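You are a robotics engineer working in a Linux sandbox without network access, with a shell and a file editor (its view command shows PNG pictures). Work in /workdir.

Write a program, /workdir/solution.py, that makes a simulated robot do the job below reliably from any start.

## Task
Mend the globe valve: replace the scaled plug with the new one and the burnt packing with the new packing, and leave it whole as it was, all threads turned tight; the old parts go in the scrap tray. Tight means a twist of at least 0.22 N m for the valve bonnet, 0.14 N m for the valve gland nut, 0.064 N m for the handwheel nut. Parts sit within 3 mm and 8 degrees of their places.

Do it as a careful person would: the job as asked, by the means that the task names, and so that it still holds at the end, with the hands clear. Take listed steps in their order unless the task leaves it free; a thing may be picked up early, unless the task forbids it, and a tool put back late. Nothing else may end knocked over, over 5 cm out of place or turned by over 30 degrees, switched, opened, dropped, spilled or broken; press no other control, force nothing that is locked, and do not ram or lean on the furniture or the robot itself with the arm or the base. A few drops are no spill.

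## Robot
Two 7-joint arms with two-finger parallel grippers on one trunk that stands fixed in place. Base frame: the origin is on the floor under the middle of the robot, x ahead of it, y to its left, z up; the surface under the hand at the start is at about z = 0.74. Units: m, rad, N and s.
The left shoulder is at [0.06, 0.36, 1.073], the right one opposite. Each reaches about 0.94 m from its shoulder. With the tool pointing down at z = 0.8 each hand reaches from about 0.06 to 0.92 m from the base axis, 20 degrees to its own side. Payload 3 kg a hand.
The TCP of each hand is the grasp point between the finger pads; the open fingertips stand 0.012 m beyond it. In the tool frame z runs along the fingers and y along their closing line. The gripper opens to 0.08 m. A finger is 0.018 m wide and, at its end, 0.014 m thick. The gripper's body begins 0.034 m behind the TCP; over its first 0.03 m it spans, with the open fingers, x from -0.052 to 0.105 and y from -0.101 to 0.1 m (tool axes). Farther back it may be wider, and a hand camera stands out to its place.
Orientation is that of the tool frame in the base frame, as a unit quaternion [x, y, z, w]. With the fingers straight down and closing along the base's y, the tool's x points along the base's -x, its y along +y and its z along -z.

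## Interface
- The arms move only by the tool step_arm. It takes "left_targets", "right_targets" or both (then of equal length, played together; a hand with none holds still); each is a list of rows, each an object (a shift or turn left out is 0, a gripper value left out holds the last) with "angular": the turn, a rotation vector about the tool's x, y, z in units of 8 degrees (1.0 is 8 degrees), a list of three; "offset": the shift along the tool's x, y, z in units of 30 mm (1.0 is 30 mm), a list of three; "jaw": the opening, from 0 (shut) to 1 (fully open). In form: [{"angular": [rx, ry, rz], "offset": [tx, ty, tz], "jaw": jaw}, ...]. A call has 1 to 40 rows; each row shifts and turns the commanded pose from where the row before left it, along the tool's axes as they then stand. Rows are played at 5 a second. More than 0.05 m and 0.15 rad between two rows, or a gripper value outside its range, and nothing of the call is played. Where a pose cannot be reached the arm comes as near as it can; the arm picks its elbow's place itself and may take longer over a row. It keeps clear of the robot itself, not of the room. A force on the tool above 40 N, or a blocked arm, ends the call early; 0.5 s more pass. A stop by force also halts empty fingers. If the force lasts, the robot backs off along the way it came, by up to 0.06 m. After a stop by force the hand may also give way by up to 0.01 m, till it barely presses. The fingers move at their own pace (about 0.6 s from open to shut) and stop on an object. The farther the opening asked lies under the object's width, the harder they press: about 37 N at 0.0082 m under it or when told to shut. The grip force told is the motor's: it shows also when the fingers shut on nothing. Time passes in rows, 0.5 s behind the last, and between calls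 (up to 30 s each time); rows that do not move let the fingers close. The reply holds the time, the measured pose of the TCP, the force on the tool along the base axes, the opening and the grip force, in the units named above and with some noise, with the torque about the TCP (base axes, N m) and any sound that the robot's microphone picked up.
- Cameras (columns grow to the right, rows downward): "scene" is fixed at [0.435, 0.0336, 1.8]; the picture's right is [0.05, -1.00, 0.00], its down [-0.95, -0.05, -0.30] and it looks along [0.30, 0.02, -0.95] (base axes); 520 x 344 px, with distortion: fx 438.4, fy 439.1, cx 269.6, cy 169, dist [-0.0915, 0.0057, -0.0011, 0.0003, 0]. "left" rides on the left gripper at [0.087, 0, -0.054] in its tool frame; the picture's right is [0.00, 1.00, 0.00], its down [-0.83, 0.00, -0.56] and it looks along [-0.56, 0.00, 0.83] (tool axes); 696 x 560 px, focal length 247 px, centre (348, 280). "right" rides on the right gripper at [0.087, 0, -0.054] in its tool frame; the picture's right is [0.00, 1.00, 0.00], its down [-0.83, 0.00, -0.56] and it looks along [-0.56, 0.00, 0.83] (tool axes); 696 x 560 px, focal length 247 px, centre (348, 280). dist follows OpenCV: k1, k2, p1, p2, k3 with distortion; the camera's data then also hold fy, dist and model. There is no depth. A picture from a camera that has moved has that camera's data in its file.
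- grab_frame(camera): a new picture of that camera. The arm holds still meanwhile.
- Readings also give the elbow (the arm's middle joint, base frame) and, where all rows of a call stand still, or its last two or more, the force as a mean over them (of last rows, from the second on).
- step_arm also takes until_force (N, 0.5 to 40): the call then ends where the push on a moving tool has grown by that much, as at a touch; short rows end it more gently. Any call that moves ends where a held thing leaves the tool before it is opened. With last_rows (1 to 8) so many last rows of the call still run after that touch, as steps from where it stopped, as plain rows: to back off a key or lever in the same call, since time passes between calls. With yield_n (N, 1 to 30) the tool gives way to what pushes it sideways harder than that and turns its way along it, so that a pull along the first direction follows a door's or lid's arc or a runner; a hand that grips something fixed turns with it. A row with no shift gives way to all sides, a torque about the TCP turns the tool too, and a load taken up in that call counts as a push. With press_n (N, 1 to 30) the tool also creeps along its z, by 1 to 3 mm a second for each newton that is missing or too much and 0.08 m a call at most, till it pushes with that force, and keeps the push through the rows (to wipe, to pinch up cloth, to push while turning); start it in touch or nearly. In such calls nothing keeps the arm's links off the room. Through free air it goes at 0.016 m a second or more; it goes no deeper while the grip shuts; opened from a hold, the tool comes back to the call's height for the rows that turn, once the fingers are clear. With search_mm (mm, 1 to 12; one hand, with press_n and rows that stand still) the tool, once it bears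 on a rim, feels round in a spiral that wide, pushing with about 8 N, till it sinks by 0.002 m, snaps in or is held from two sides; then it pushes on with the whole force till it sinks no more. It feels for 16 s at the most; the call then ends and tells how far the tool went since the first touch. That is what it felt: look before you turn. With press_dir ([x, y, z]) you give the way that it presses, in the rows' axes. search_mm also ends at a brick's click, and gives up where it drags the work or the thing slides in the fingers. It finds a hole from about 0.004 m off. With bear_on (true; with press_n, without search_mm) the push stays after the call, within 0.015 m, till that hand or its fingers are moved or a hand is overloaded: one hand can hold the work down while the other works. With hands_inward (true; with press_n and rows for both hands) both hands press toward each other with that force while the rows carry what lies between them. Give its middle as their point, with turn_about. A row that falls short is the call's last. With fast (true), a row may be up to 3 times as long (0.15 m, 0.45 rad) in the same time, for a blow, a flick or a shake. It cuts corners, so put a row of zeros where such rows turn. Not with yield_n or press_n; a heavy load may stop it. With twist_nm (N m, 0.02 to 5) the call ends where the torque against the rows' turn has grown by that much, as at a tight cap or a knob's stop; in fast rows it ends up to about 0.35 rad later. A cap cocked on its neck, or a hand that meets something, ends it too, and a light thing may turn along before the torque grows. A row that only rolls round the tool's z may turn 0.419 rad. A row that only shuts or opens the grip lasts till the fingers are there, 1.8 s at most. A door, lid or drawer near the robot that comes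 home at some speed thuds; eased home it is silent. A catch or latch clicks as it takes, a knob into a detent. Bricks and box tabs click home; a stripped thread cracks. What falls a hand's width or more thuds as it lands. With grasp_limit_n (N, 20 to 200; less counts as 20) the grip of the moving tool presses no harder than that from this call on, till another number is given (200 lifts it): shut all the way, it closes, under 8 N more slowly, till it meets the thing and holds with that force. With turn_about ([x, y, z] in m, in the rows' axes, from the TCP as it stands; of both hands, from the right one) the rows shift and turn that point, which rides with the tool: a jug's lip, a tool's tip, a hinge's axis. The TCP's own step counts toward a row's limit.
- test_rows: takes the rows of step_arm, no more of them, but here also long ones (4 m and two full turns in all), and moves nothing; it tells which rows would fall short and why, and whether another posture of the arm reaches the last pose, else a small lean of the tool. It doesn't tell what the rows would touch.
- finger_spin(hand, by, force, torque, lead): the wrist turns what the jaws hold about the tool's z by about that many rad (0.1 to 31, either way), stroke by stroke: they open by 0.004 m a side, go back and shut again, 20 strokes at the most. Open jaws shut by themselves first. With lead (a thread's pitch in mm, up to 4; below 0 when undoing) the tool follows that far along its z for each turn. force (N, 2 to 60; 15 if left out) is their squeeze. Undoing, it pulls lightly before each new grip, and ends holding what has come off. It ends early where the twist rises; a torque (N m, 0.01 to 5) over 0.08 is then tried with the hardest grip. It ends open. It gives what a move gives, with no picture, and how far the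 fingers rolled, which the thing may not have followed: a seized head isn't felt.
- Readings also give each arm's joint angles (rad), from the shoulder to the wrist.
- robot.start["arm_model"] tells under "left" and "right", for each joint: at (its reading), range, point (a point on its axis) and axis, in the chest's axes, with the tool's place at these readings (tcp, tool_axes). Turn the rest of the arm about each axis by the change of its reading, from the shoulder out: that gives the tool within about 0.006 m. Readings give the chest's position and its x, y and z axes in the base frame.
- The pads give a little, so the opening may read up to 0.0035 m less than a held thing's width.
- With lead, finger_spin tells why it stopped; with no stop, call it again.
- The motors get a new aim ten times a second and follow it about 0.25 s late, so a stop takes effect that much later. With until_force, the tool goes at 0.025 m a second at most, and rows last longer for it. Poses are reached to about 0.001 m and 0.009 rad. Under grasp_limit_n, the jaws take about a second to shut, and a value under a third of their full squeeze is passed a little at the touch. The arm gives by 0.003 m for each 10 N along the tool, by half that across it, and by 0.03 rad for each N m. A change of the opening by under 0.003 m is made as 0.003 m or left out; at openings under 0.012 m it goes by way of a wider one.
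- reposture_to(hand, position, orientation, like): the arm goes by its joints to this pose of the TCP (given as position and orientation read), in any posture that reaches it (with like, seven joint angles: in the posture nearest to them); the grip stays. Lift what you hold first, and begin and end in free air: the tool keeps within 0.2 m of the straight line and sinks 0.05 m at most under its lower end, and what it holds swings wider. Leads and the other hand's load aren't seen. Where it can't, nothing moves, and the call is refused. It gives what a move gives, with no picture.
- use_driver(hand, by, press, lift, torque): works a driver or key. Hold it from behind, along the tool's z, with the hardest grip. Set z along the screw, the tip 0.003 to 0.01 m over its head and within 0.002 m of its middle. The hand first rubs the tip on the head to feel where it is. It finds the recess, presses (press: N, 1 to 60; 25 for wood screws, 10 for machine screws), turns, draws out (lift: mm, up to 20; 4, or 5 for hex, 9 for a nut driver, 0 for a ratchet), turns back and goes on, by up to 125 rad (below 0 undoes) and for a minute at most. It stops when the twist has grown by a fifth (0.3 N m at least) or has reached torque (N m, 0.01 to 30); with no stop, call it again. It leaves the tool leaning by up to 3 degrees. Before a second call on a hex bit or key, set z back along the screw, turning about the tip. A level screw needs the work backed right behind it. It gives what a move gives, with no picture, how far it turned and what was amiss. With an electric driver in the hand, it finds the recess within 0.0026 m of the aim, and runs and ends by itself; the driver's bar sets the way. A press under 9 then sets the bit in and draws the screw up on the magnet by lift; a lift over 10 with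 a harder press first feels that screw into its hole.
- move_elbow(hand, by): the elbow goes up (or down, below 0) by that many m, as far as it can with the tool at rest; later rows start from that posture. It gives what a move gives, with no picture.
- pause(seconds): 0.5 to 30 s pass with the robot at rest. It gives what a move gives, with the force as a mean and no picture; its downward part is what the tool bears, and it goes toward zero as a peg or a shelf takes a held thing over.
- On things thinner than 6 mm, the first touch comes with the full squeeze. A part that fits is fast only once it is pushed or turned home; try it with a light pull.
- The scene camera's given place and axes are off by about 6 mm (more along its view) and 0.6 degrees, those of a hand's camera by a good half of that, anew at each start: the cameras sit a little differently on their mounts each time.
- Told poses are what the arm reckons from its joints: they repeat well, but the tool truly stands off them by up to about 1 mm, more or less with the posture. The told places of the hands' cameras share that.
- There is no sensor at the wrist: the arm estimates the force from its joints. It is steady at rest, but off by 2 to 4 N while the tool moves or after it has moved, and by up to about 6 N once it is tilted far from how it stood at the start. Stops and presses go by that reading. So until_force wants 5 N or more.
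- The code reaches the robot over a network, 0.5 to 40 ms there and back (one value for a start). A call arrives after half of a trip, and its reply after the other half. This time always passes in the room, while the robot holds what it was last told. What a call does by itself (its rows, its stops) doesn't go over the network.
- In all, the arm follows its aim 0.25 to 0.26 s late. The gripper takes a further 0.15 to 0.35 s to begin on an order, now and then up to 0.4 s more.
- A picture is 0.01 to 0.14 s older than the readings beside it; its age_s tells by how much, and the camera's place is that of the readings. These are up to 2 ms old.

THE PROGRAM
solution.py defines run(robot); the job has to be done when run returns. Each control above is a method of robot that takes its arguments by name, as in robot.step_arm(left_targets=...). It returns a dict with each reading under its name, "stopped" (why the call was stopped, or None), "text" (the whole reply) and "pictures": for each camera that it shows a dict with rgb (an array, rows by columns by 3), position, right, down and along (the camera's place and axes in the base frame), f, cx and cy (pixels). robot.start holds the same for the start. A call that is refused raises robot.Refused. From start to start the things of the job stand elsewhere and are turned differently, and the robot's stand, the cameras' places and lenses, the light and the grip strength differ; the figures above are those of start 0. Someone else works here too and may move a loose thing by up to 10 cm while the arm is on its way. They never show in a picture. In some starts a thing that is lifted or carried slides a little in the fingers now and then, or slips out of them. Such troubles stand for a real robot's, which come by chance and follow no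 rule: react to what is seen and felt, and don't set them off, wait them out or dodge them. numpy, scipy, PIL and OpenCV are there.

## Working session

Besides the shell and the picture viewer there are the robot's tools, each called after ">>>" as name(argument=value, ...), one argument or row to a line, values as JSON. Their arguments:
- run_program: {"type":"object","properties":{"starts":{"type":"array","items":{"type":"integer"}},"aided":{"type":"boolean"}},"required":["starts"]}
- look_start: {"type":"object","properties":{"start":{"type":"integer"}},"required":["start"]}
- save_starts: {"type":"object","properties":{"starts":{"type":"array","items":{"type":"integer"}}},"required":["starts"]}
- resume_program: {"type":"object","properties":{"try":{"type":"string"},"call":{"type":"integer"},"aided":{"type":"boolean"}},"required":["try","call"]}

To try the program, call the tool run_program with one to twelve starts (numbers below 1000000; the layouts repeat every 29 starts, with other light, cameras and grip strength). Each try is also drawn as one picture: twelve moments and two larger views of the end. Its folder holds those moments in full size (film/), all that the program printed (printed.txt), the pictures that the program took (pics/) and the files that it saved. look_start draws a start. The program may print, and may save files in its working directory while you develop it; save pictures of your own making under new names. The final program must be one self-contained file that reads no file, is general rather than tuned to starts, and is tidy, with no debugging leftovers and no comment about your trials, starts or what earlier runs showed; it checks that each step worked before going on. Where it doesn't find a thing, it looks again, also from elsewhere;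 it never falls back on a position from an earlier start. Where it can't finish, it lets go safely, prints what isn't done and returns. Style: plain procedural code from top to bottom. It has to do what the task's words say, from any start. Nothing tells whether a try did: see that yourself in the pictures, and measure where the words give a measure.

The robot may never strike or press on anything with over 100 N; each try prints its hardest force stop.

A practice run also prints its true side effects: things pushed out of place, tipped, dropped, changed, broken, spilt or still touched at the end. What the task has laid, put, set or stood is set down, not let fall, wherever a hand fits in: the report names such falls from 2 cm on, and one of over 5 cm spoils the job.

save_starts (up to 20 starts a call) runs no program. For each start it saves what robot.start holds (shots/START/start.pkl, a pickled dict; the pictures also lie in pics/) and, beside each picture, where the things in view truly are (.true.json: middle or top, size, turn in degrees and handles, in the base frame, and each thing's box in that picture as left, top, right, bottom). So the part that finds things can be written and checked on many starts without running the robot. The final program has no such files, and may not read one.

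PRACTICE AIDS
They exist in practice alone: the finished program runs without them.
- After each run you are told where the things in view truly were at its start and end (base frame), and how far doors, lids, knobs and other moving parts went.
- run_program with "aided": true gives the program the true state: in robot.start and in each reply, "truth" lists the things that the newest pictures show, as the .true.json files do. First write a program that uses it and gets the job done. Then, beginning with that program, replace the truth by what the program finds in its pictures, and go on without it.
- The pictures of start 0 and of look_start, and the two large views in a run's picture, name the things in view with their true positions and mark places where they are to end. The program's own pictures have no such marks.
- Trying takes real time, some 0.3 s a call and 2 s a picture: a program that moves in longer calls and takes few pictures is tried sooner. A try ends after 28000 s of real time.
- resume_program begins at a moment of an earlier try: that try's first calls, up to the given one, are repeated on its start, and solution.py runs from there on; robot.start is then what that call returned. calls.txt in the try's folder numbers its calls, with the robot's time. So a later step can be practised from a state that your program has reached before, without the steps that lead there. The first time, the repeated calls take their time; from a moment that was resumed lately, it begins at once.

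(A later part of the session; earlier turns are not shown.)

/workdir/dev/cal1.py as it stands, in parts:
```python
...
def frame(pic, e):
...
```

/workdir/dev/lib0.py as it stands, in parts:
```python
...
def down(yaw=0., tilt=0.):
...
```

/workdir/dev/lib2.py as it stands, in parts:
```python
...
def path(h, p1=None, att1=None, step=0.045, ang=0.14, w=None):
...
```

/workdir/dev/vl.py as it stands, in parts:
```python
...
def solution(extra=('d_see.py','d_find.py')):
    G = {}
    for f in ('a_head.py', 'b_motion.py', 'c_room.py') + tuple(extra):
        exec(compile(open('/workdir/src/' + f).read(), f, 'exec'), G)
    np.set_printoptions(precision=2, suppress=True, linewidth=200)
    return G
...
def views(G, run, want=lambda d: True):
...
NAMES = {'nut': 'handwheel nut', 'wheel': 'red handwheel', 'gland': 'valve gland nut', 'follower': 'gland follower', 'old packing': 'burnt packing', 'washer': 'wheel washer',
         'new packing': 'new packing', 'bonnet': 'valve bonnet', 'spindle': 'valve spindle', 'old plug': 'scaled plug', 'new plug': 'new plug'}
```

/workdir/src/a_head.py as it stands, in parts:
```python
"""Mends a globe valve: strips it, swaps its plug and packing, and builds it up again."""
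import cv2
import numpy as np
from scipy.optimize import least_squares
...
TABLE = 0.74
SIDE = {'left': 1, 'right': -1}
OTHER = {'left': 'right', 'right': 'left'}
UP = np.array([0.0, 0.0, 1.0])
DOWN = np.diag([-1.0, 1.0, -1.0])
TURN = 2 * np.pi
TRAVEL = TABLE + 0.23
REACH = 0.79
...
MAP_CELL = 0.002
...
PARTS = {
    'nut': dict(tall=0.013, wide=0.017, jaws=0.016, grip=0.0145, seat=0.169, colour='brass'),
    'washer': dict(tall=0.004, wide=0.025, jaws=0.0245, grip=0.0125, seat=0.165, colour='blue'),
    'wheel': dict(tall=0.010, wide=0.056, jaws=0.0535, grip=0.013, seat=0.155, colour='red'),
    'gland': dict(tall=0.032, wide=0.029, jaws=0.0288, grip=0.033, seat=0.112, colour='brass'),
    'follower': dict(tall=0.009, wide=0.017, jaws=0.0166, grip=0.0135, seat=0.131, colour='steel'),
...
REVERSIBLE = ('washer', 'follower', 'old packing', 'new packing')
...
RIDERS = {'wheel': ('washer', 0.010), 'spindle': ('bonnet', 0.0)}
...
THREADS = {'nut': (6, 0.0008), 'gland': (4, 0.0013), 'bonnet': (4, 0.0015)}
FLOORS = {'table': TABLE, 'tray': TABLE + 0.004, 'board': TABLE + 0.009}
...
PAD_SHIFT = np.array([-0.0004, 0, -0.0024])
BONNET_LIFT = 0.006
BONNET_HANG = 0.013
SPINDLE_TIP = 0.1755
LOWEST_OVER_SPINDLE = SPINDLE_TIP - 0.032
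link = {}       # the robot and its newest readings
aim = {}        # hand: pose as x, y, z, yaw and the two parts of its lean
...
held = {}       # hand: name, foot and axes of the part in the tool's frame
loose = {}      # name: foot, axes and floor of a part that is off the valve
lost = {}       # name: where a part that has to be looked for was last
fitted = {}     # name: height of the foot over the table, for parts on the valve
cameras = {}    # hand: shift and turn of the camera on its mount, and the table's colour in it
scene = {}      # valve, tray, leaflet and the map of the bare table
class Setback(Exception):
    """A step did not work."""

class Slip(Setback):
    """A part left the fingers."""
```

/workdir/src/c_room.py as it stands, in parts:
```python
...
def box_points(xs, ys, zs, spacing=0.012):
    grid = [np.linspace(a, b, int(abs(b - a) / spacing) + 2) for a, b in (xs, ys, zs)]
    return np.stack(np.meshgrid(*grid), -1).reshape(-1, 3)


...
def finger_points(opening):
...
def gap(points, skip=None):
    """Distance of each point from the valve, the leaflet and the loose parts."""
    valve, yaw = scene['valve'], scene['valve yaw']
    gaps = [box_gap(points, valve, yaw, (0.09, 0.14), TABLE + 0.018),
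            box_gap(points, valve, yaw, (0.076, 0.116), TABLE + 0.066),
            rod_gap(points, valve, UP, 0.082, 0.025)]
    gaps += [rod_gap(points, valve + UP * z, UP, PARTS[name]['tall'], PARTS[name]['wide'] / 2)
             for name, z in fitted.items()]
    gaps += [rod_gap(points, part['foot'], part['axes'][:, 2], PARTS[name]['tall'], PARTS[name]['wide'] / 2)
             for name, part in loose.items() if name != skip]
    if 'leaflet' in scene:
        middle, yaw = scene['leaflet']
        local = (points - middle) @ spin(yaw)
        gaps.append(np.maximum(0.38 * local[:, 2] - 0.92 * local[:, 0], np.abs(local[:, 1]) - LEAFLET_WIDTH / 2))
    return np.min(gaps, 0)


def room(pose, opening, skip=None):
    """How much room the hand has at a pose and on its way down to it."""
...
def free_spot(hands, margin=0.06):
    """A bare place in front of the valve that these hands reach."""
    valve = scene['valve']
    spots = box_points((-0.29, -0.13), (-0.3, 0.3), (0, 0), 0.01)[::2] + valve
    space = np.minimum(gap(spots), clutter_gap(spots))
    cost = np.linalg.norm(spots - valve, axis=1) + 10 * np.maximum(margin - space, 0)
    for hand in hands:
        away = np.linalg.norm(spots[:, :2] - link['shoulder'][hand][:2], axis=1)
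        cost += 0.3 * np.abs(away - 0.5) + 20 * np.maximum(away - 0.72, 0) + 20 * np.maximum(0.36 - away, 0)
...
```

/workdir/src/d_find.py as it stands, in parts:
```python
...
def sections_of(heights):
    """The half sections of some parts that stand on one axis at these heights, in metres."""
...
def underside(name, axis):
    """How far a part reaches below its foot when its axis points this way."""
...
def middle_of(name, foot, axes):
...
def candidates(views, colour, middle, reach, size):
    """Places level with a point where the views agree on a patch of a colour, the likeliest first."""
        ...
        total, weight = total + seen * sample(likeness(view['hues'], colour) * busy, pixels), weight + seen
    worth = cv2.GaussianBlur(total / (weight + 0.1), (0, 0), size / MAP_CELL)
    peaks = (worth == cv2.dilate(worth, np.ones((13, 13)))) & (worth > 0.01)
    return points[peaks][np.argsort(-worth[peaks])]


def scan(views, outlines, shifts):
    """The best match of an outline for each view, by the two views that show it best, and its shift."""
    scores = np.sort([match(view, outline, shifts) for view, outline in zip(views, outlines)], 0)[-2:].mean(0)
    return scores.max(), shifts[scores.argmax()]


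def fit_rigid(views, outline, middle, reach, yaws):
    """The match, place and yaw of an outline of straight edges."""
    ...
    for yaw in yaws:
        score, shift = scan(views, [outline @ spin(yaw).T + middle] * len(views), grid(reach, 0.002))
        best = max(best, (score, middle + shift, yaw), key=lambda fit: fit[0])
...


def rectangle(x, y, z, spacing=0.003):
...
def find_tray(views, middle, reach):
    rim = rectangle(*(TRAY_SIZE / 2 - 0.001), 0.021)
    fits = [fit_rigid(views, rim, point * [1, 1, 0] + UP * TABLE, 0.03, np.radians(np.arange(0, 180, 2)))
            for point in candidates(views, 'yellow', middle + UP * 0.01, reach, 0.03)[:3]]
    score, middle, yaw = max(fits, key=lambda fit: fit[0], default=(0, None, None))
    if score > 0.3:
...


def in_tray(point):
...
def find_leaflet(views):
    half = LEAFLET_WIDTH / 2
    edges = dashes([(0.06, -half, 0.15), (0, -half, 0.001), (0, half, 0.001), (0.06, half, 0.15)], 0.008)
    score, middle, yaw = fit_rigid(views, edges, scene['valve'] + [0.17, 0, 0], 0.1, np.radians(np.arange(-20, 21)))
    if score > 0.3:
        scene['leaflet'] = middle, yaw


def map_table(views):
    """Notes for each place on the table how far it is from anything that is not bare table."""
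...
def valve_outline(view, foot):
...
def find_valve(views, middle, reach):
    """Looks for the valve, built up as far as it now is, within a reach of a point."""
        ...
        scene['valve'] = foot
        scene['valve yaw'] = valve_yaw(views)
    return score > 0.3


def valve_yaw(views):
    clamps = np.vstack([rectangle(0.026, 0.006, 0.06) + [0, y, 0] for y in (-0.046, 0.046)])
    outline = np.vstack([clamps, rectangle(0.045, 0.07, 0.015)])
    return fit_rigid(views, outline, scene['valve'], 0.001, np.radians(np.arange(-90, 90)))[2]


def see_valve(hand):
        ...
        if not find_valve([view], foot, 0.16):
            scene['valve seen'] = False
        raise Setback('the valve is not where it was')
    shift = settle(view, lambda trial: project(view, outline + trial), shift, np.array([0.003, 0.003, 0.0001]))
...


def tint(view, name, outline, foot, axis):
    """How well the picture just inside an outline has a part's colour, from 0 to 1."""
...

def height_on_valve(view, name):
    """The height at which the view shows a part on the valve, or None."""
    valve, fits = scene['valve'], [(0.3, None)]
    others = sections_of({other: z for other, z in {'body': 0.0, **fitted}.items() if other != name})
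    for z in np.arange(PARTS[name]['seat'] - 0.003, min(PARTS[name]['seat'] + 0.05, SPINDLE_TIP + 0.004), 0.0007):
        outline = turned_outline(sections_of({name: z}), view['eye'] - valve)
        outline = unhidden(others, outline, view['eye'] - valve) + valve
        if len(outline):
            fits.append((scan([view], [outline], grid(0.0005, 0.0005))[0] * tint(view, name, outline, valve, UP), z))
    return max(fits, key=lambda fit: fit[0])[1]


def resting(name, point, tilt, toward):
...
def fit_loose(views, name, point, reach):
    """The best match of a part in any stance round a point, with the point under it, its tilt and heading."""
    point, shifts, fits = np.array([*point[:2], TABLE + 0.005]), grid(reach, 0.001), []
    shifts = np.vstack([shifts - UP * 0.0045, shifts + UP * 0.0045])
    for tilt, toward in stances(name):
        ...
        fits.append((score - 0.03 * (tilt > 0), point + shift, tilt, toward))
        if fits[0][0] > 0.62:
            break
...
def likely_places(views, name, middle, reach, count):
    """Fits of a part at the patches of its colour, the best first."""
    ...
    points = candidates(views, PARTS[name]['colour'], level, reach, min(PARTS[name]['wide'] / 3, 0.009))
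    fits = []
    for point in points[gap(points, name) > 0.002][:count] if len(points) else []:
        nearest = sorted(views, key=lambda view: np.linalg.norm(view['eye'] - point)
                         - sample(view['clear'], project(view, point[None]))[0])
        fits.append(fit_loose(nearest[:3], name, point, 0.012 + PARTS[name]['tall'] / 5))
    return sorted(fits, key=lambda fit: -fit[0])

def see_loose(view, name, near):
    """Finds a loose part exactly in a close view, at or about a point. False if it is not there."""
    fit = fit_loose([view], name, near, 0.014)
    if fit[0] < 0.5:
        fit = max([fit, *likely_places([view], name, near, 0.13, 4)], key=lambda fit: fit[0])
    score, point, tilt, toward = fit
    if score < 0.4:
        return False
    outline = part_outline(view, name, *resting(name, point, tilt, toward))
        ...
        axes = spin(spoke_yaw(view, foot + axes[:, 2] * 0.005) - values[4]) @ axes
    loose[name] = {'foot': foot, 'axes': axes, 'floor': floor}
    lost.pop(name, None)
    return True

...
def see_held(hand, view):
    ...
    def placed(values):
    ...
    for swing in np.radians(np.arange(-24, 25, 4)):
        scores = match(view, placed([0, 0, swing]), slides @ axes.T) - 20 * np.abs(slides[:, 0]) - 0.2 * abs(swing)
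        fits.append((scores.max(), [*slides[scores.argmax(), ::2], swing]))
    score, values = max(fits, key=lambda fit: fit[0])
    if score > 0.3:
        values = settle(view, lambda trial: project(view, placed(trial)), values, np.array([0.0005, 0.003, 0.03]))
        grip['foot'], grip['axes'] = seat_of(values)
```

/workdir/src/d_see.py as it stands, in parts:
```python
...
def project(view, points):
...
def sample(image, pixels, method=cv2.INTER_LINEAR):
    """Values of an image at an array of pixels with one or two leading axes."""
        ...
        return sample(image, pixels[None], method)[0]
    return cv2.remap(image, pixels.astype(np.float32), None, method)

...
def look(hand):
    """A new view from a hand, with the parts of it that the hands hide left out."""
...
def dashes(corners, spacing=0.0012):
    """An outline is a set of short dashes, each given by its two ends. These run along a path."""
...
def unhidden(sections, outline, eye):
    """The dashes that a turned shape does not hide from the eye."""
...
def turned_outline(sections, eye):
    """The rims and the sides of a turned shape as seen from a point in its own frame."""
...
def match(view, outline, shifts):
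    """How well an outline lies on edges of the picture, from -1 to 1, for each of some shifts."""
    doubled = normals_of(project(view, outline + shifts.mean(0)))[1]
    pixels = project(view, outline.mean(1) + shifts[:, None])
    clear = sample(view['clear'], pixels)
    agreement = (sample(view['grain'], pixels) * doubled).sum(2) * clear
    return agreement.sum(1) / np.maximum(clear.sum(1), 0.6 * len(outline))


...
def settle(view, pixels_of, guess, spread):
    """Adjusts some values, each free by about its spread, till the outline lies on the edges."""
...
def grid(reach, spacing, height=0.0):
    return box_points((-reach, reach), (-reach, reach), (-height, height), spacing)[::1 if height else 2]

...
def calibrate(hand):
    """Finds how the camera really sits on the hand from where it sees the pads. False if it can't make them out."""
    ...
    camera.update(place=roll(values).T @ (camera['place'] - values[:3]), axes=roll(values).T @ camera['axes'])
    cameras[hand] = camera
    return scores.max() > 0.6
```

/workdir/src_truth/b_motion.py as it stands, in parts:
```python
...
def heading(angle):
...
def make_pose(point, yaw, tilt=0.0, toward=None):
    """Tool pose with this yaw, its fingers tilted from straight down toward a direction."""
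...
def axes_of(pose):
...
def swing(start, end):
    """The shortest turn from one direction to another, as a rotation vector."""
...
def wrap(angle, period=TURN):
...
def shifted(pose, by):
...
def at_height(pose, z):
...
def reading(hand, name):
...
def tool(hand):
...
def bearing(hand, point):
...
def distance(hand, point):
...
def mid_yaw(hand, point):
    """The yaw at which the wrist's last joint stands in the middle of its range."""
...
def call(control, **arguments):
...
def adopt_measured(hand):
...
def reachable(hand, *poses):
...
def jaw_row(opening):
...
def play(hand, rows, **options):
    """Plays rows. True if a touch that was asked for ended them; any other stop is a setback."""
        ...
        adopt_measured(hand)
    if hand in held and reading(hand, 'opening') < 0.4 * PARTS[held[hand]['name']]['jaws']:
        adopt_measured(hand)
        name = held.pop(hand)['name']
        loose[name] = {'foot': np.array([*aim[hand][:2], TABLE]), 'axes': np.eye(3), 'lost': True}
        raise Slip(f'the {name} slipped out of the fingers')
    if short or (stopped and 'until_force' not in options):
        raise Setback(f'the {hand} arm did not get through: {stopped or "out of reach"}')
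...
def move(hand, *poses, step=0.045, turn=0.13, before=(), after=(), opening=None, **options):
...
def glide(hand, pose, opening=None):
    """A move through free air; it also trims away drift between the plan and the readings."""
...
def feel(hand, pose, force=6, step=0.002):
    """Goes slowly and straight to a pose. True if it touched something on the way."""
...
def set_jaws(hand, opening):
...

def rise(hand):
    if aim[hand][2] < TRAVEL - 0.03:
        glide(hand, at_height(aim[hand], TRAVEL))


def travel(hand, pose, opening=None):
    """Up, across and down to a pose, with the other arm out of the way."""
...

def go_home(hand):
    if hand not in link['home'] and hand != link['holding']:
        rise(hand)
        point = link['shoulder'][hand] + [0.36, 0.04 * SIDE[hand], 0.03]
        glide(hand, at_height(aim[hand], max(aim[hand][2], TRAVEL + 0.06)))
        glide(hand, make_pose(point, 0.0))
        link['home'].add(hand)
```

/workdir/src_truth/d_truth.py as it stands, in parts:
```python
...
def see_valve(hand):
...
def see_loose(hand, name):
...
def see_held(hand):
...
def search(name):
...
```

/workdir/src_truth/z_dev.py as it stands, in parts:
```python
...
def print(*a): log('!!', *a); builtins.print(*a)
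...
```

```bash
cd /workdir; python - <<'E'
def sub(f,*pairs):
    s=open(f).read()
    for a,b in pairs:
        assert a in s,a
        s=s.replace(a,b)
    open(f,'w').write(s)
sub('src/d_see.py',("""    pixels = project(view, outline.mean(1) + shifts[:, None])
    clear = sample(view['clear'], pixels)
    agreement = (sample(view['grain'], pixels) * doubled).sum(2) * clear
    return agreement.sum(1) / np.maximum(clear.sum(1), 0.6 * len(outline))
""","""    middles, moves = (np.float32(points @ view['axes']).T for points in (outline.mean(1) - view['eye'], shifts))
    x, y, depth = middles[:, None] + moves[..., None]
    scale = np.float32(view['focal']) / np.maximum(depth, 1e-3)
    pixels = cv2.merge([x * scale + float(view['centre'][0]), y * scale + float(view['centre'][1])])
    clear = sample(view['clear'], pixels)
    agreement = (sample(view['grain'], pixels) * clear[..., None]).reshape(len(shifts), -1) @ doubled.ravel()
    return agreement / np.maximum(clear.sum(1), 0.6 * len(outline))
"""),("pixels.astype(np.float32), None","np.asarray(pixels, np.float32), None"))
sub('src/c_room.py',("TABLE + 0.066","TABLE + 0.071"))
sub('src/d_find.py',
("""    worth = cv2.GaussianBlur(total / (weight + 0.1), (0, 0), size / MAP_CELL)
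""","""    near, round_about = (cv2.GaussianBlur(total / (weight + 0.1), (0, 0), k * size / MAP_CELL) for k in (1, 3))
    worth = near - 1.5 * round_about
"""),
("""def scan(views, outlines, shifts):
    \"\"\"The best match of an outline for each view, by the two views that show it best, and its shift.\"\"\"
    scores = np.sort([match(view, outline, shifts) for view, outline in zip(views, outlines)], 0)[-2:].mean(0)
    return""","""def best_views(views, point, count):
    \"\"\"The views that show a point from nearest and are least hidden round it.\"\"\"
    def worth(view):
        return sample(view['clear'], project(view, point + grid(0.015, 0.005))).mean() / np.linalg.norm(view['eye'] - point)
    return sorted(views, key=worth)[-count:]


def scan(views, outlines, shifts):
    \"\"\"The best match over some shifts, and that shift; each view has its own outline.\"\"\"
    scores = [match(view, outline, shifts) for view, outline in zip(views, outlines)]
    scores = (np.mean(scores, 0) + np.max(scores, 0)) / 2
    return"""),
("def fit_rigid(views, outline, middle, reach, yaws):","def fit_rigid(views, outline, middle, shifts, yaws):"),
("len(views), grid(reach, 0.002))","len(views), shifts)"),
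("""    fits = [fit_rigid(views, rim, point * [1, 1, 0] + UP * TABLE, 0.03, np.radians(np.arange(0, 180, 2)))
            for point in candidates(views, 'yellow', middle + UP * 0.01, reach, 0.03)[:3]]
""","""    shifts, yaws = grid(0.024, 0.002), np.radians(np.arange(0, 180, 3))
    fits = [fit_rigid(best_views(views, point, 2), rim, point - UP * 0.01, shifts, yaws)
            for point in candidates(views, 'yellow', middle + UP * 0.01, reach, 0.03)[:3]]
"""),
("0.001), 0.021)","0.001), 0.021, 0.005)"),
("""    edges = dashes([(0.06, -half, 0.15), (0, -half, 0.001), (0, half, 0.001), (0.06, half, 0.15)], 0.008)
    score, middle, yaw = fit_rigid(views, edges, scene['valve'] + [0.17, 0, 0], 0.1, np.radians(np.arange(-20, 21)))
    if score > 0.3:
        scene['leaflet'] = middle, yaw
""","""    corners = [(0.06, -half, 0.15), (0, -half, 0.001), (0, half, 0.001), (0.06, half, 0.15)]
    ahead, yaws = box_points((0.06, 0.35), (0, 0), (0, 0), 0.001)[::4], np.radians(np.arange(-25, 25, 0.5))
    score, middle, yaw = fit_rigid(views, dashes(corners[1:3], 0.006), scene['valve'], ahead, yaws)
    aside = np.outer(np.arange(-0.2, 0.2, 0.002), heading(yaw + np.pi / 2))
    if score > 0.3:
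        scene['leaflet'] = fit_rigid(views, dashes(corners, 0.006), middle, aside, [yaw])[1:]
"""),
("rectangle(0.026, 0.006, 0.06) + [0, y, 0] for y in (-0.046, 0.046)","rectangle(0.026, 0.0058, 0.065) + [0, y, 0] for y in (-0.0438, 0.0438)"),
("rectangle(0.045, 0.07, 0.015)])","rectangle(0.044, 0.0695, 0.018)])"),
("scene['valve'], 0.001, np","scene['valve'], grid(0.002, 0.001), np"),
("""    point, shifts, fits = np.array([*point[:2], TABLE + 0.005]), grid(reach, 0.001), []
""","""    point, fits = np.array([*point[:2], TABLE + 0.0045]), []
    shifts = grid(reach, 1.7 * np.linalg.norm(views[-1]['eye'] - point) / views[-1]['focal'])
"""),
("if fits[0][0] > 0.62:","if fits[0][0] > 0.6:"),
("""        nearest = sorted(views, key=lambda view: np.linalg.norm(view['eye'] - point)
                         - sample(view['clear'], project(view, point[None]))[0])
        fits.append(fit_loose(nearest[:3], name, point, 0.012 + PARTS[name]['tall'] / 5))
""","""        fits.append(fit_loose(best_views(views, point, 2), name, point, 0.01 + PARTS[name]['tall'] / 6))
"""),
)
s=open('src/d_see.py').read()
s=s.replace("""    return box_points((-reach, reach), (-reach, reach), (-height, height), spacing)[::1 if height else 2]""","""    return box_points((-reach, reach), (-reach, reach), (-height, height), spacing)""")
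open('src/d_see.py','w').write(s)
sub('src/c_room.py',("int(abs(b - a) / spacing) + 2)","int(np.ceil(abs(b - a) / spacing)) + 1)"),("0.01)[::2] + valve","0.01) + valve"))
sub('src/d_find.py',("0.001)[::4]","0.001)"))
E
cat > dev/ed.py <<'E'
def sub(f,*pairs):
    f='/workdir/src/'+f
    s=open(f).read()
    for a,b in pairs:
        assert s.count(a)==1,(s.count(a),a)
        s=s.replace(a,b)
    open(f,'w').write(s)
def fn(f,name,new):
    """replaces a whole top-level function"""
    import re
    f='/workdir/src/'+f; s=open(f).read()
    m=re.search(r'^def '+name+r'\(.*?(?=\n\n\n|\Z)',s,re.S|re.M); assert m,name
    if new: s=s[:m.start()]+new.strip('\n')+('\n' if m.end()==len(s) else '')+s[m.end():]
    else: s=s[:m.start()]+s[m.end()+3:]
    open(f,'w').write(s)
E
python dev/t3.py
```

```text
030_start1 True valve [0.76 2.21] 1.0 tray True [0.76 1.21] 0 leaf [-89.11   3.56] 0
     new plug [(0.49, 0, 0), (0.28, 521, 0), (0.24, 110, 0), (0.13, 461, 80), (0.07, 93, 0)]
     new packing [(0.77, 2, 0), (0.3, 336, 90), (0.24, 426, 90), (0.23, 294, 0), (0.21, 416, 90)]
     [0.86 0.65 0.5  0.15 2.3  0.37]
030_start3 True valve [ 3.12 -4.6 ] 0.0 tray True [-0.88 -1.6 ] 0 leaf [-94.88   2.4 ] 0
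     new plug [(0.51, 1, 0), (0.25, 512, 0), (0.24, 104, 0), (0.21, 474, 80), (0.13, 546, 0)]
     new packing [(0.61, 0, 0), (0.53, 547, 90), (0.33, 642, 90), (0.2, 305, 90), (0.17, 271, 90)]
     [0.82 0.65 0.49 0.14 2.34 0.37]
031_start0 True valve [0.73 3.37] 1.0 tray True [-1.27  0.37] -1 leaf [-90.32   0.98] 0
     new plug [(0.51, 0, 0), (0.33, 204, 0), (0.29, 437, 0), (0.27, 164, 0), (0.13, 120, 0)]
     new packing [(0.61, 0, 0), (0.38, 596, 90), (0.33, 183, 90), (0.24, 221, 90), (0.19, 319, 90)]
     [0.79 0.63 0.47 0.15 2.28 0.39]
031_start5 True valve [1.15 0.99] -1.0 tray True [-2.85 -1.01] -1 leaf [-88.42   1.65] 0
     new plug [(0.47, 1, 0), (0.31, 97, 0), (0.26, 560, 0), (0.26, 36, 98), (0.24, 517, 80)]
     new packing [(0.67, 3, 0), (0.36, 121, 90), (0.24, 217, 90), (0.21, 173, 90), (0.19, 145, 0)]
     [0.88 0.79 0.46 0.15 2.62 0.41]
031_start9 True valve [0.34 2.21] 0.0 tray True [-0.66  1.21] -2 leaf [-93.07   4.31] 0
     new plug [(0.5, 1, 0), (0.3, 110, 0), (0.24, 463, 98), (0.11, 516, 80), (0.08, 99, 0)]
     new packing [(0.85, 1, 0), (0.25, 263, 90), (0.25, 281, 0), (0.24, 275, 90), (0.07, 257, 90)]
     [0.92 0.76 0.56 0.21 2.61 0.41]
031_start14 True valve [ 1.96 -1.01] 0.0 tray True [ 0.96 -2.01] 0 leaf [-88.72   1.28] 0
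     new plug [(0.52, 1, 0), (0.38, 281, 0), (0.29, 301, 0), (0.28, 276, 0), (0.1, 193, 98)]
     new packing [(0.65, 2, 0), (0.4, 184, 90), (0.2, 161, 90), (0.18, 140, 90), (0.13, 125, 0)]
     [1.22 0.74 0.54 0.17 2.62 0.4 ]
031_start18 True valve [-2.07 -1.79] 1.0 tray True [-2.07  1.21] 1 leaf [-92.89  -0.77] 0
     new plug [(0.53, 3, 0), (0.3, 615, 0), (0.26, 88, 98), (0.25, 106, 0), (0.08, 171, 0)]
     new packing [(0.72, 2, 0), (0.29, 303, 90), (0.29, 342, 90), (0.22, 431, 0), (0.22, 225, 90)]
     [0.86 0.81 0.51 0.15 2.43 0.39]
031_start23 True valve [1.54 0.6 ] -1.0 tray True [-2.46 -2.4 ] 1 leaf [-92.13  -0.58] 0
     new plug [(0.55, 2, 0), (0.29, 197, 0), (0.27, 174, 0), (0.26, 373, 0), (0.17, 326, 80)]
     new packing [(0.63, 2, 0), (0.26, 73, 90), (0.24, 83, 90), (0.23, 80, 90), (0.14, 64, 90)]
     [1.   0.7  0.54 0.15 2.52 0.4 ]
```

View /workdir/pics/m.png

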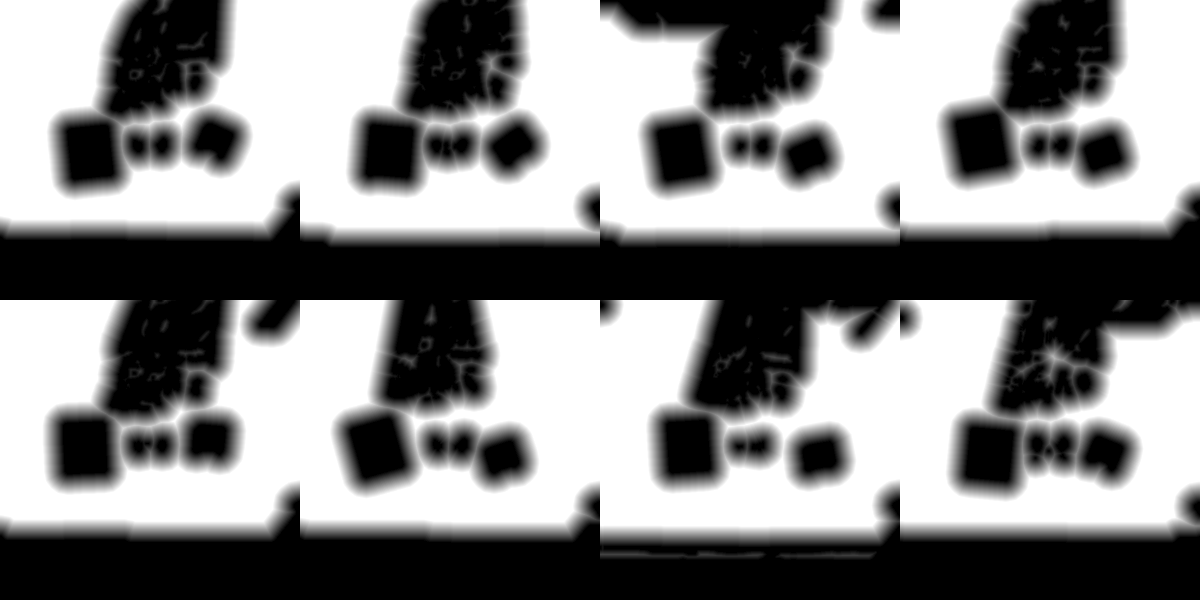

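```bash
cd /workdir; cat > dev/t5.py <<'E'
import sys,time,collections; sys.path.insert(0,'/workdir/dev')
import vl, numpy as np, cv2
G=vl.solution(); globals().update({k:v for k,v in G.items() if not k.startswith('__')})
R=collections.defaultdict(list); ims=[]; lab=[]
def fix():
    if 'tray' in scene: scene['tray']=scene['tray'][:2]
    if 'leaflet' in scene: scene['leaflet']=scene['leaflet'][:2]
ORDER=['old plug','spindle','old packing','follower','gland','wheel','washer','nut']
for run in vl.RUNS:
    for d,v in vl.views(G,run,lambda m:m['tag']=='valve' or m['tag'].startswith('loose')):
        fix(); K=d['known']; h=d['hand']
        def tf(n): t=K[vl.NAMES[n]]; return np.array([*t['centre'][:2],t['foot_top_z'][0]])
        if d['tag'].startswith('loose'):
            n=d['tag'][6:]; f=tf(n); s=fit_loose([v],n,f+[.004,-.003,0],0.014)[0]
            ok=see_loose(v,n,f+[.004,-.003,0]); P=loose[n]
            e=1000*(P['foot']-f)
            R['loose '+n].append([s,*e,np.degrees(np.arccos(P['axes'][2,2])),wrap(np.degrees(np.arctan2(P['axes'][1,0],P['axes'][0,0]))-K[vl.NAMES[n]]['yaw'],90) if n=='wheel' else 0])
            for m in ('follower','new packing','old packing','nut'):
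                if m!=n and vl.NAMES[m] in K:
                    for q in likely_places([v],m,f,0.13,4):
                        if np.linalg.norm((q[1]-tf(m))[:2])>0.02: R['false '+m].append([q[0]])
        else:
            if 'globe valve body' not in K: continue
            foot=np.array([*K['globe valve body']['centre'][:2],0.74]); scene['valve']=foot+[.002,.001,0]
            side=abs(v['axes'][2,2])<0.7
            s=scan([v],[valve_outline(v,foot)+foot],grid(0.008,0.0007))[0]
            try: see_valve(h)
            except Setback: R['valve fail'].append([s,int(d['file'][-4:])]); continue
            R['valve side' if side else 'valve'].append([s,*(1000*(scene['valve']-foot))[:2],wrap(np.degrees(valve_yaw([v]))-K['globe valve body']['yaw']-90,180)])
            if side: continue
            if h in held:
                n=held[h]['name']; b=held[h]['foot'].copy(); see_held(h,v); p,A=tool(h)
                R['held '+n].append([*(1000*(held[h]['foot']-b))[::2],np.degrees(np.arctan2(held[h]['axes'][0,2],-held[h]['axes'][2,2])),*(1000*(held[h]['foot']-A.T@(tf(n)-p)))[::2]])
                fitted[n]=PARTS[n]['seat']; z=height_on_valve(v,n); R['absent '+n].append([z or 0]); del fitted[n]
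            top=max(fitted,key=lambda n:(n!='spindle' or 'follower' not in fitted and not any('pack' in k for k in fitted),fitted[n]),default=None)
            if top:
                z=height_on_valve(v,top); R['height '+top].append([1000*(z+0.74-tf(top)[2]) if z else -99])
for k in sorted(R):
    a=np.array(R[k]); print(f'{k:20s}',len(a),'min',a.min(0),'mean',a.mean(0),'max',a.max(0))
E
time python dev/t5.py
```

```text
absent follower      2 min [0.13] mean [0.13] max [0.13]
absent gland         2 min [0] mean [0.] max [0]
absent new packing   2 min [0] mean [0.] max [0]
absent new plug      2 min [0] mean [0.] max [0]
absent spindle       2 min [0] mean [0.] max [0]
absent wheel         2 min [0] mean [0.] max [0]
false follower       100 min [0.] mean [0.18] max [0.47]
false new packing    40 min [0.02] mean [0.15] max [0.45]
false nut            119 min [0.02] mean [0.26] max [0.66]
false old packing    103 min [0.] mean [0.16] max [0.63]
height follower      18 min [-99.] mean [-55.44] max [0.5]
height new packing   2 min [-0.6] mean [-0.25] max [0.1]
height new plug      2 min [-0.9] mean [-0.55] max [-0.2]
height nut           3 min [0.5] mean [0.5] max [0.5]
height old packing   14 min [-0.5] mean [0.7] max [2.2]
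height old plug      2 min [0.5] mean [0.85] max [1.2]
height spindle       5 min [-99] mean [-99.] max [-99]
height washer        6 min [-0.2] mean [0.62] max [1.9]
held follower        2 min [-0.87  0.44  3.47 -1.39 -0.38] mean [-0.57  0.48  3.61 -0.85 -0.03] max [-0.26  0.52  3.74 -0.31  0.31]
held gland           2 min [ 0.6  -1.07  0.06  0.56 -1.13] mean [ 0.79 -0.82  0.29  0.93 -0.95] max [ 0.98 -0.58  0.52  1.29 -0.77]
held new packing     2 min [-1.55  0.77 -0.   -1.28  0.11] mean [-0.77  1.39  0.61 -1.21  1.06] max [ 0.    2.02  1.22 -1.13  2.02]
held new plug        2 min [-1.72  0.67 -0.34 -1.53  0.61] mean [-0.88  0.83  0.54 -1.18  0.9 ] max [-0.05  0.99  1.42 -0.82  1.19]
held spindle         2 min [ 0.16 -0.25 -0.38 -0.62 -0.86] mean [ 0.48  0.03 -0.29 -0.03 -0.51] max [ 0.8   0.3  -0.21  0.56 -0.17]
held wheel           2 min [ 0.24 -0.12 -0.18 -0.63 -0.32] mean [ 0.44  0.28  0.75 -0.46 -0.22] max [ 0.65  0.69  1.68 -0.28 -0.12]
loose follower       8 min [ 0.68 -1.93 -1.92 -0.    0.    0.  ] mean [ 0.73 -0.75  0.11  0.    0.    0.  ] max [0.79 0.15 1.55 0.   0.   0.  ]
loose gland          8 min [ 0.75 -3.61 -2.71 -0.    0.    0.  ] mean [ 0.78 -0.83  0.    0.01  0.    0.  ] max [0.8  0.12 2.21 0.01 0.   0.  ]
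loose new packing    4 min [ 0.64 -0.78 -0.12  0.    0.    0.  ] mean [0.76 0.25 0.7  0.01 0.   0.  ] max [0.82 0.82 1.16 0.01 0.   0.  ]
loose new plug       2 min [ 0.5  -0.38  0.62 -0.    0.    0.  ] mean [ 0.54 -0.2   1.74 -0.    0.    0.  ] max [ 0.57 -0.02  2.86 -0.    0.    0.  ]
loose nut            10 min [   0.09   -2.84  -56.77 -154.8     0.      0.  ] mean [  0.61  11.19  -5.49 -15.48   9.22   0.  ] max [  0.76 119.63   1.85   0.    92.25   0.  ]
loose old packing    5 min [ 0.75 -1.13 -0.81  0.    0.    0.  ] mean [0.78 0.6  0.54 0.   0.   0.  ] max [0.82 2.66 2.34 0.   0.   0.  ]
loose old plug       4 min [ 0.37  0.34 -0.88  0.    0.    0.  ] mean [0.48 1.56 0.04 0.   0.06 0.  ] max [0.58 2.89 1.38 0.01 0.26 0.  ]
loose spindle        4 min [ 0.58 -0.25  0.7   0.    0.    0.  ] mean [0.61 0.3  1.45 0.01 0.   0.  ] max [0.63 0.6  1.97 0.01 0.   0.  ]
loose wheel          8 min [ 0.75 -3.99 -2.18 -0.08  0.   -0.4 ] mean [ 0.77 -1.13 -0.15  0.02  0.    0.11] max [ 0.79 -0.06  1.76  0.06  0.    0.35]
valve                54 min [ 0.38 -2.48 -2.81 -1.  ] mean [ 0.54 -0.47  0.3   0.59] max [ 0.66  1.15  2.55 20.  ]
valve fail           10 min [ 0.11 29.  ] mean [  0.21 218.2 ] max [  0.29 474.  ]
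valve side           10 min [  0.48  -1.15  -2.07 -90.  ] mean [  0.51  -0.32  -0.4  -72.1 ] max [ 0.54  0.73  0.39 89.  ]
real	1m1.770s
user	1m18.196s
sys	0m1.848s
```

```bash
cd /workdir; cat > src/e_handle.py <<'E'


# ---------------------------------------------------------------- picking up and setting down

def clearing(name):
    """The opening with which the fingers pass round a part."""
    return min(PARTS[name]['jaws'] + 0.018, 0.08)


def close_on(hand, name, foot, axes):
    """Shuts the fingers and notes how the part sits in them."""
    width = set_jaws(hand, 0)
    point, tool_axes = tool(hand)
    foot, axes = tool_axes.T @ (foot - point), tool_axes.T @ axes
    if abs(width - width_across(name, axes[:, 2])) > 0.004:
        set_jaws(hand, width_across(name, axes[:, 2]) + 0.018)
        lose(name, point)
        raise Setback(f'the fingers shut to {1000 * width:.1f} mm, which is not the {name}')
    if name in REVERSIBLE and axes[2, 2] > 0:
        foot, axes = foot + axes[:, 2] * PARTS[name]['tall'], axes * [1, -1, -1]
    if abs(axes[1, 2]) < 0.7:
        axes = Rotation.from_rotvec(swing(axes[:, 2], axes[:, 2] * [1, 0, 1])).as_matrix() @ axes
    foot[1] -= middle_of(name, foot, axes)[1]
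    forget(name)
    held[hand] = {'name': name, 'foot': foot, 'axes': axes, 'width': width}


def width_across(name, axis):
    """How wide a part is between the pads, given its axis in the tool's frame."""
    return PARTS[name]['tall' if abs(axis[1]) > 0.7 else 'jaws']


def standing_tilt(axis):
    """The tilt of the tool at which a part stands upright, given its axis in the tool's frame."""
    return np.pi / 2 if abs(axis[1]) > 0.7 else np.arctan2(-axis[0], -axis[2])


def held_foot(hand):
    point, axes = tool(hand)
    return point + axes @ held[hand]['foot']


def let_go(hand):
    grip = held.pop(hand)
    set_jaws(hand, grip['width'] + 0.018)


def carrying_pose(hand, foot, yaw):
    """The pose with this yaw that has the held part upright on that foot."""
    pose = make_pose(foot, yaw, standing_tilt(held[hand]['axes'][:, 2]))
    return shifted(pose, -axes_of(pose) @ held[hand]['foot'])


def wrist_in_reach(hand, pose):
    fingers = axes_of(pose)[:, 2]
    wrist = pose[:3] - 0.207 * fingers - link['shoulder'][hand]
    along = wrist @ fingers
    return np.hypot(np.sqrt(wrist @ wrist - along ** 2) - 0.088, along) < REACH - 0.08


def awkwardness(hand, pose, opening, skip=None):
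    """What a pose near the table costs; without end where the hand has no room or the arm no reach."""
    if not wrist_in_reach(hand, pose) or not wrist_in_reach(hand, at_height(pose, TRAVEL)):
        return np.inf
    space, ahead = room(pose, opening, skip), bearing(hand, pose[:3])
    fingers = axes_of(pose)[:, 2]
    inward = np.hypot(*fingers[:2]) - fingers @ heading(ahead)
    return 0.2 * abs(pose[3] - ahead) + inward - 60 * min(space, 0.025) if space > 0.004 else np.inf


def first_reachable(hand, choices):
    """Of choices that begin with a cost and a pose, the cheapest that the arm can get to from above."""
    for choice in sorted(choices, key=lambda choice: choice[0])[:12]:
        if choice[0] < np.inf:
            go_home(OTHER[hand])
            high = max(aim[hand][2], TRAVEL)
            if reachable(hand, at_height(aim[hand], high), at_height(choice[1], TRAVEL), choice[1]):
                return choice
    return None


def lowest_finger(pose):
    """How far the fingertips reach below the TCP."""
    return -(finger_points(0) @ axes_of(pose).T)[:, 2].min()


def grasp_point(name, yaw, tilt):
    """The point of a loose part that the pads should cover: near its top if it is long, else its middle."""
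    part, size = loose[name], PARTS[name]
    axis = part['axes'][:, 2]
    near_top = size['tall'] > 0.02 and axis[2] > -0.7 and abs(axis @ heading(yaw + np.pi / 2)) < 0.7
    return part['foot'] + axis * (size['grip'] - 0.004 if near_top else size['tall'] / 2)


def grasp_pose(name, yaw, tilt):
    pose = make_pose(grasp_point(name, yaw, tilt), yaw, tilt)
    pose = shifted(pose, -0.004 * axes_of(pose)[:, 2])
    return at_height(pose, max(pose[2], loose[name]['floor'] + lowest_finger(pose) + 0.001))


def grasp_choices(hand, name):
    """Ways to take a loose part, in three ranks: straight from above, fit to stand it up with, and any other."""
    part, ranks = loose[name], ([], [], [])
    axis, middle = part['axes'][:, 2], mid_yaw(hand, part['foot'])
    yaws = middle + np.radians(np.arange(-150, 151, 15))
    if abs(axis[2]) < 0.7:
        yaws = middle + wrap(np.arctan2(axis[1], axis[0]) + np.arange(4) * np.pi / 2 - middle)
    for yaw in yaws[np.abs(yaws - middle) < 2.7]:
        for tilt in np.radians([0, 9, 18, 26, -9, -18, -27, -38, -48]):
            pose = grasp_pose(name, yaw, tilt)
            inside = axis @ axes_of(pose)
            needed = standing_tilt(-inside if name in REVERSIBLE and inside[2] > 0 else inside)
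            cost = awkwardness(hand, pose, width_across(name, inside) + 0.018, name)
            cost += 3 * sum(abs(wrap(yaw - bad, np.pi)) < 0.6 for bad in scene['blocked'].get(name, []))
            rank = 0 if abs(needed) < 0.05 else 1 if -1.33 < needed < 0.82 else 2
            ranks[rank].append((cost + 2 * abs(needed if rank == 1 else tilt), pose, yaw, tilt))
    return ranks


def pick_up(hand, name, yaw, tilt):
    """Takes a loose part in a way that was planned for how it was last seen."""
    pose, before = grasp_pose(name, yaw, tilt), loose[name]
    opening = width_across(name, before['axes'][:, 2] @ axes_of(pose)) + 0.018
    middle = middle_of(name, before['foot'], before['axes'])
    travel(hand, shifted(pose, UP * (0.05 + 0.06 * max(tilt, 0))), opening)
    if not see_loose(look(hand), name, middle):
        lose(name, middle)
        raise Setback(f'the {name} is not where it was')
    part = loose[name]
    old_axis, axis = before['axes'][:, 2], part['axes'][:, 2]
    alike = abs(old_axis @ axis) if name in REVERSIBLE else old_axis @ axis
    if alike < 0.9 or np.linalg.norm(middle_of(name, part['foot'], part['axes']) - middle) > 0.015:
        raise Setback(f'the {name} has moved')
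    if abs(axis[2]) < 0.7:
        yaw += wrap(np.arctan2(axis[1], axis[0]) - yaw, np.pi / 2)
    pose = grasp_pose(name, yaw, tilt)
    glide(hand, shifted(pose, UP * 0.02))
    on_floor = pose[2] - lowest_finger(pose) < part['floor'] + 0.002
    if feel(hand, shifted(pose, -UP * 0.004 * on_floor), step=0.002 if on_floor else 0.004):
        if tool(hand)[0][2] - lowest_finger(pose) > grasp_point(name, yaw, tilt)[2] + 0.0005:
            scene['blocked'].setdefault(name, []).append(yaw)
            raise Setback(f'something is in the way of the fingers at the {name}')
        move(hand, shifted(aim[hand], UP * 0.0012))
    close_on(hand, name, part['foot'], part['axes'])
    glide(hand, shifted(aim[hand], UP * 0.03))


def placing_pose(hand, spot, yaw, tilt):
    """The pose in which the held part is over a spot and either it or a fingertip touches down."""
    grip, pose = held[hand], make_pose(spot, yaw, tilt)
    foot, axes = axes_of(pose) @ grip['foot'], axes_of(pose) @ grip['axes']
    depth = max(underside(grip['name'], axes[:, 2]) - foot[2], lowest_finger(pose))
    return shifted(pose, UP * depth - middle_of(grip['name'], foot, axes) * [1, 1, 0])


def placing_tilts(hand):
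    """Tilts of the tool for standing the held part, then for laying it; a squat part settles by itself."""
    upright = standing_tilt(held[hand]['axes'][:, 2])
    slacks = np.radians([0, 8, 15, 22] if PARTS[held[hand]['name']]['tall'] < 0.035 else [0])
    goals = (upright, upright - np.copysign(np.pi / 2, upright))
    return [goal - np.clip(goal, -slack, slack) for goal in goals for slack in slacks]


def placing_choices(hand, spot, tilt):
    """Ways to set the held part down; one that will lie should have its foot pointing away from the arm."""
    choices, away = [], heading(bearing(hand, spot) + 0.7 * SIDE[hand])
    for yaw in mid_yaw(hand, spot) + np.radians(np.arange(-150, 151, 15)):
        pose = placing_pose(hand, spot, yaw, tilt)
        pointing = axes_of(pose) @ held[hand]['axes'][:, 2] @ away
        choices.append((awkwardness(hand, pose, held[hand]['width'] + 0.018) + pointing, pose, yaw))
    return choices


def set_down(hand, spot):
    """Sets the held part on a spot of the table or the tray, upright if that can be done."""
    name = held[hand]['name']
    rise(hand)
    see_held(hand, look(hand))
    for tilt in placing_tilts(hand):
        choice = first_reachable(hand, placing_choices(hand, spot, tilt))
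        if choice:
            break
    else:
        raise Setback(f'there is no way to set the {name} down')
    pose = choice[1]
    travel(hand, shifted(pose, UP * (0.018 + BONNET_HANG * (name == 'spindle'))))
    feel(hand, shifted(pose, -UP * 0.008))
    let_go(hand)
    lose(name, spot)
    glide(hand, shifted(aim[hand], UP * (0.05 + 0.06 * max(tilt, 0))))
    if not see_loose(look(hand), name, spot):
        raise Setback(f'the {name} is not where it was set down')


def plan_grasp(name, hands):
    """The best hand, yaw and tilt for a loose part that is wanted upright in one of some hands."""
    nearest = sorted(SIDE, key=lambda hand: distance(hand, loose[name]['foot']))
    ranks = {hand: grasp_choices(hand, name) for hand in SIDE}
    for hand, rank in [(hand, 0) for hand in hands] + [(hand, rank) for rank in range(3) for hand in nearest]:
        choice = first_reachable(hand, ranks[hand][rank])
        if choice:
            return hand, *choice[2:]
    lose(name, loose[name]['foot'])
    raise Setback(f'there is no way to take hold of the {name}')


def fetch(name, hands, upright=True):
    """Gets a loose part into one of these hands, by way of a nearer spot if it has to be taken anew."""
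    if name not in loose:
        lose(name, scene['valve'])
        raise Setback(f'the {name} has not been found')
    for _ in range(5):
        hand, yaw, tilt = plan_grasp(name, hands)
        pick_up(hand, name, yaw, tilt)
        if hand in hands and (not upright or abs(standing_tilt(held[hand]['axes'][:, 2])) < 0.05):
            return hand
        set_down(hand, free_spot({hand, hands[0]}))
    raise Setback(f'the {name} does not come to stand')


def make_safe():
    """Lifts the hands clear, lets go of the wheel and sets down whatever is held."""
    for hand in SIDE:
        if hand != link['holding'] and hand not in link['home']:
            if hand not in held and reading(hand, 'finger_force') > 5:
                set_jaws(hand, reading(hand, 'opening') + 0.018)
            rise(hand)
    release_wheel()
    for hand in list(held):
        set_down(hand, free_spot([hand]))
E
cat > src/d_search.py <<'E'


# ---------------------------------------------------------------- looking about

def look_from(hand, point, yaw=0.0):
    """A view with the open hand upright at a point, or as near to it as the arm reaches."""
    point = point - max(distance(hand, point) - 0.75, 0) * heading(bearing(hand, point))
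    travel(hand, make_pose(point, yaw), 0.08)
    return look(hand)


def look_at(point):
    """A view of a place on the table from as low as there is room for."""
    hand = min(SIDE, key=lambda hand: distance(hand, point))
    yaw = bearing(hand, point)
    over = np.array([*point[:2], TABLE]) - max(distance(hand, point) - 0.75, 0.02) * heading(yaw)
    heights = [z for z in (0.08, 0.11, 0.15) if room(make_pose(over + UP * z, yaw), 0.08) > 0.025]
    return look_from(hand, over + UP * min(heights, default=0.24), yaw)


def look_round(turn=0.0):
    """Views of the table on both sides of the valve and in front of it."""
    return [look_from(hand, scene['valve'] + [x, y, 0.25], turn * SIDE[hand]) for hand, x, y in (
        ('left', -0.2, 0.3), ('left', -0.02, 0.33), ('left', -0.05, 0.12), ('left', -0.25, 0.05),
        ('right', -0.2, -0.2), ('right', -0.03, -0.2))]


def search_valve():
    """Looks for the valve with both hands, from one place after another."""
    for ahead, aside in ((0.46, -0.14), (0.40, -0.26), (0.55, -0.05)):
        views = []
        for hand in SIDE:
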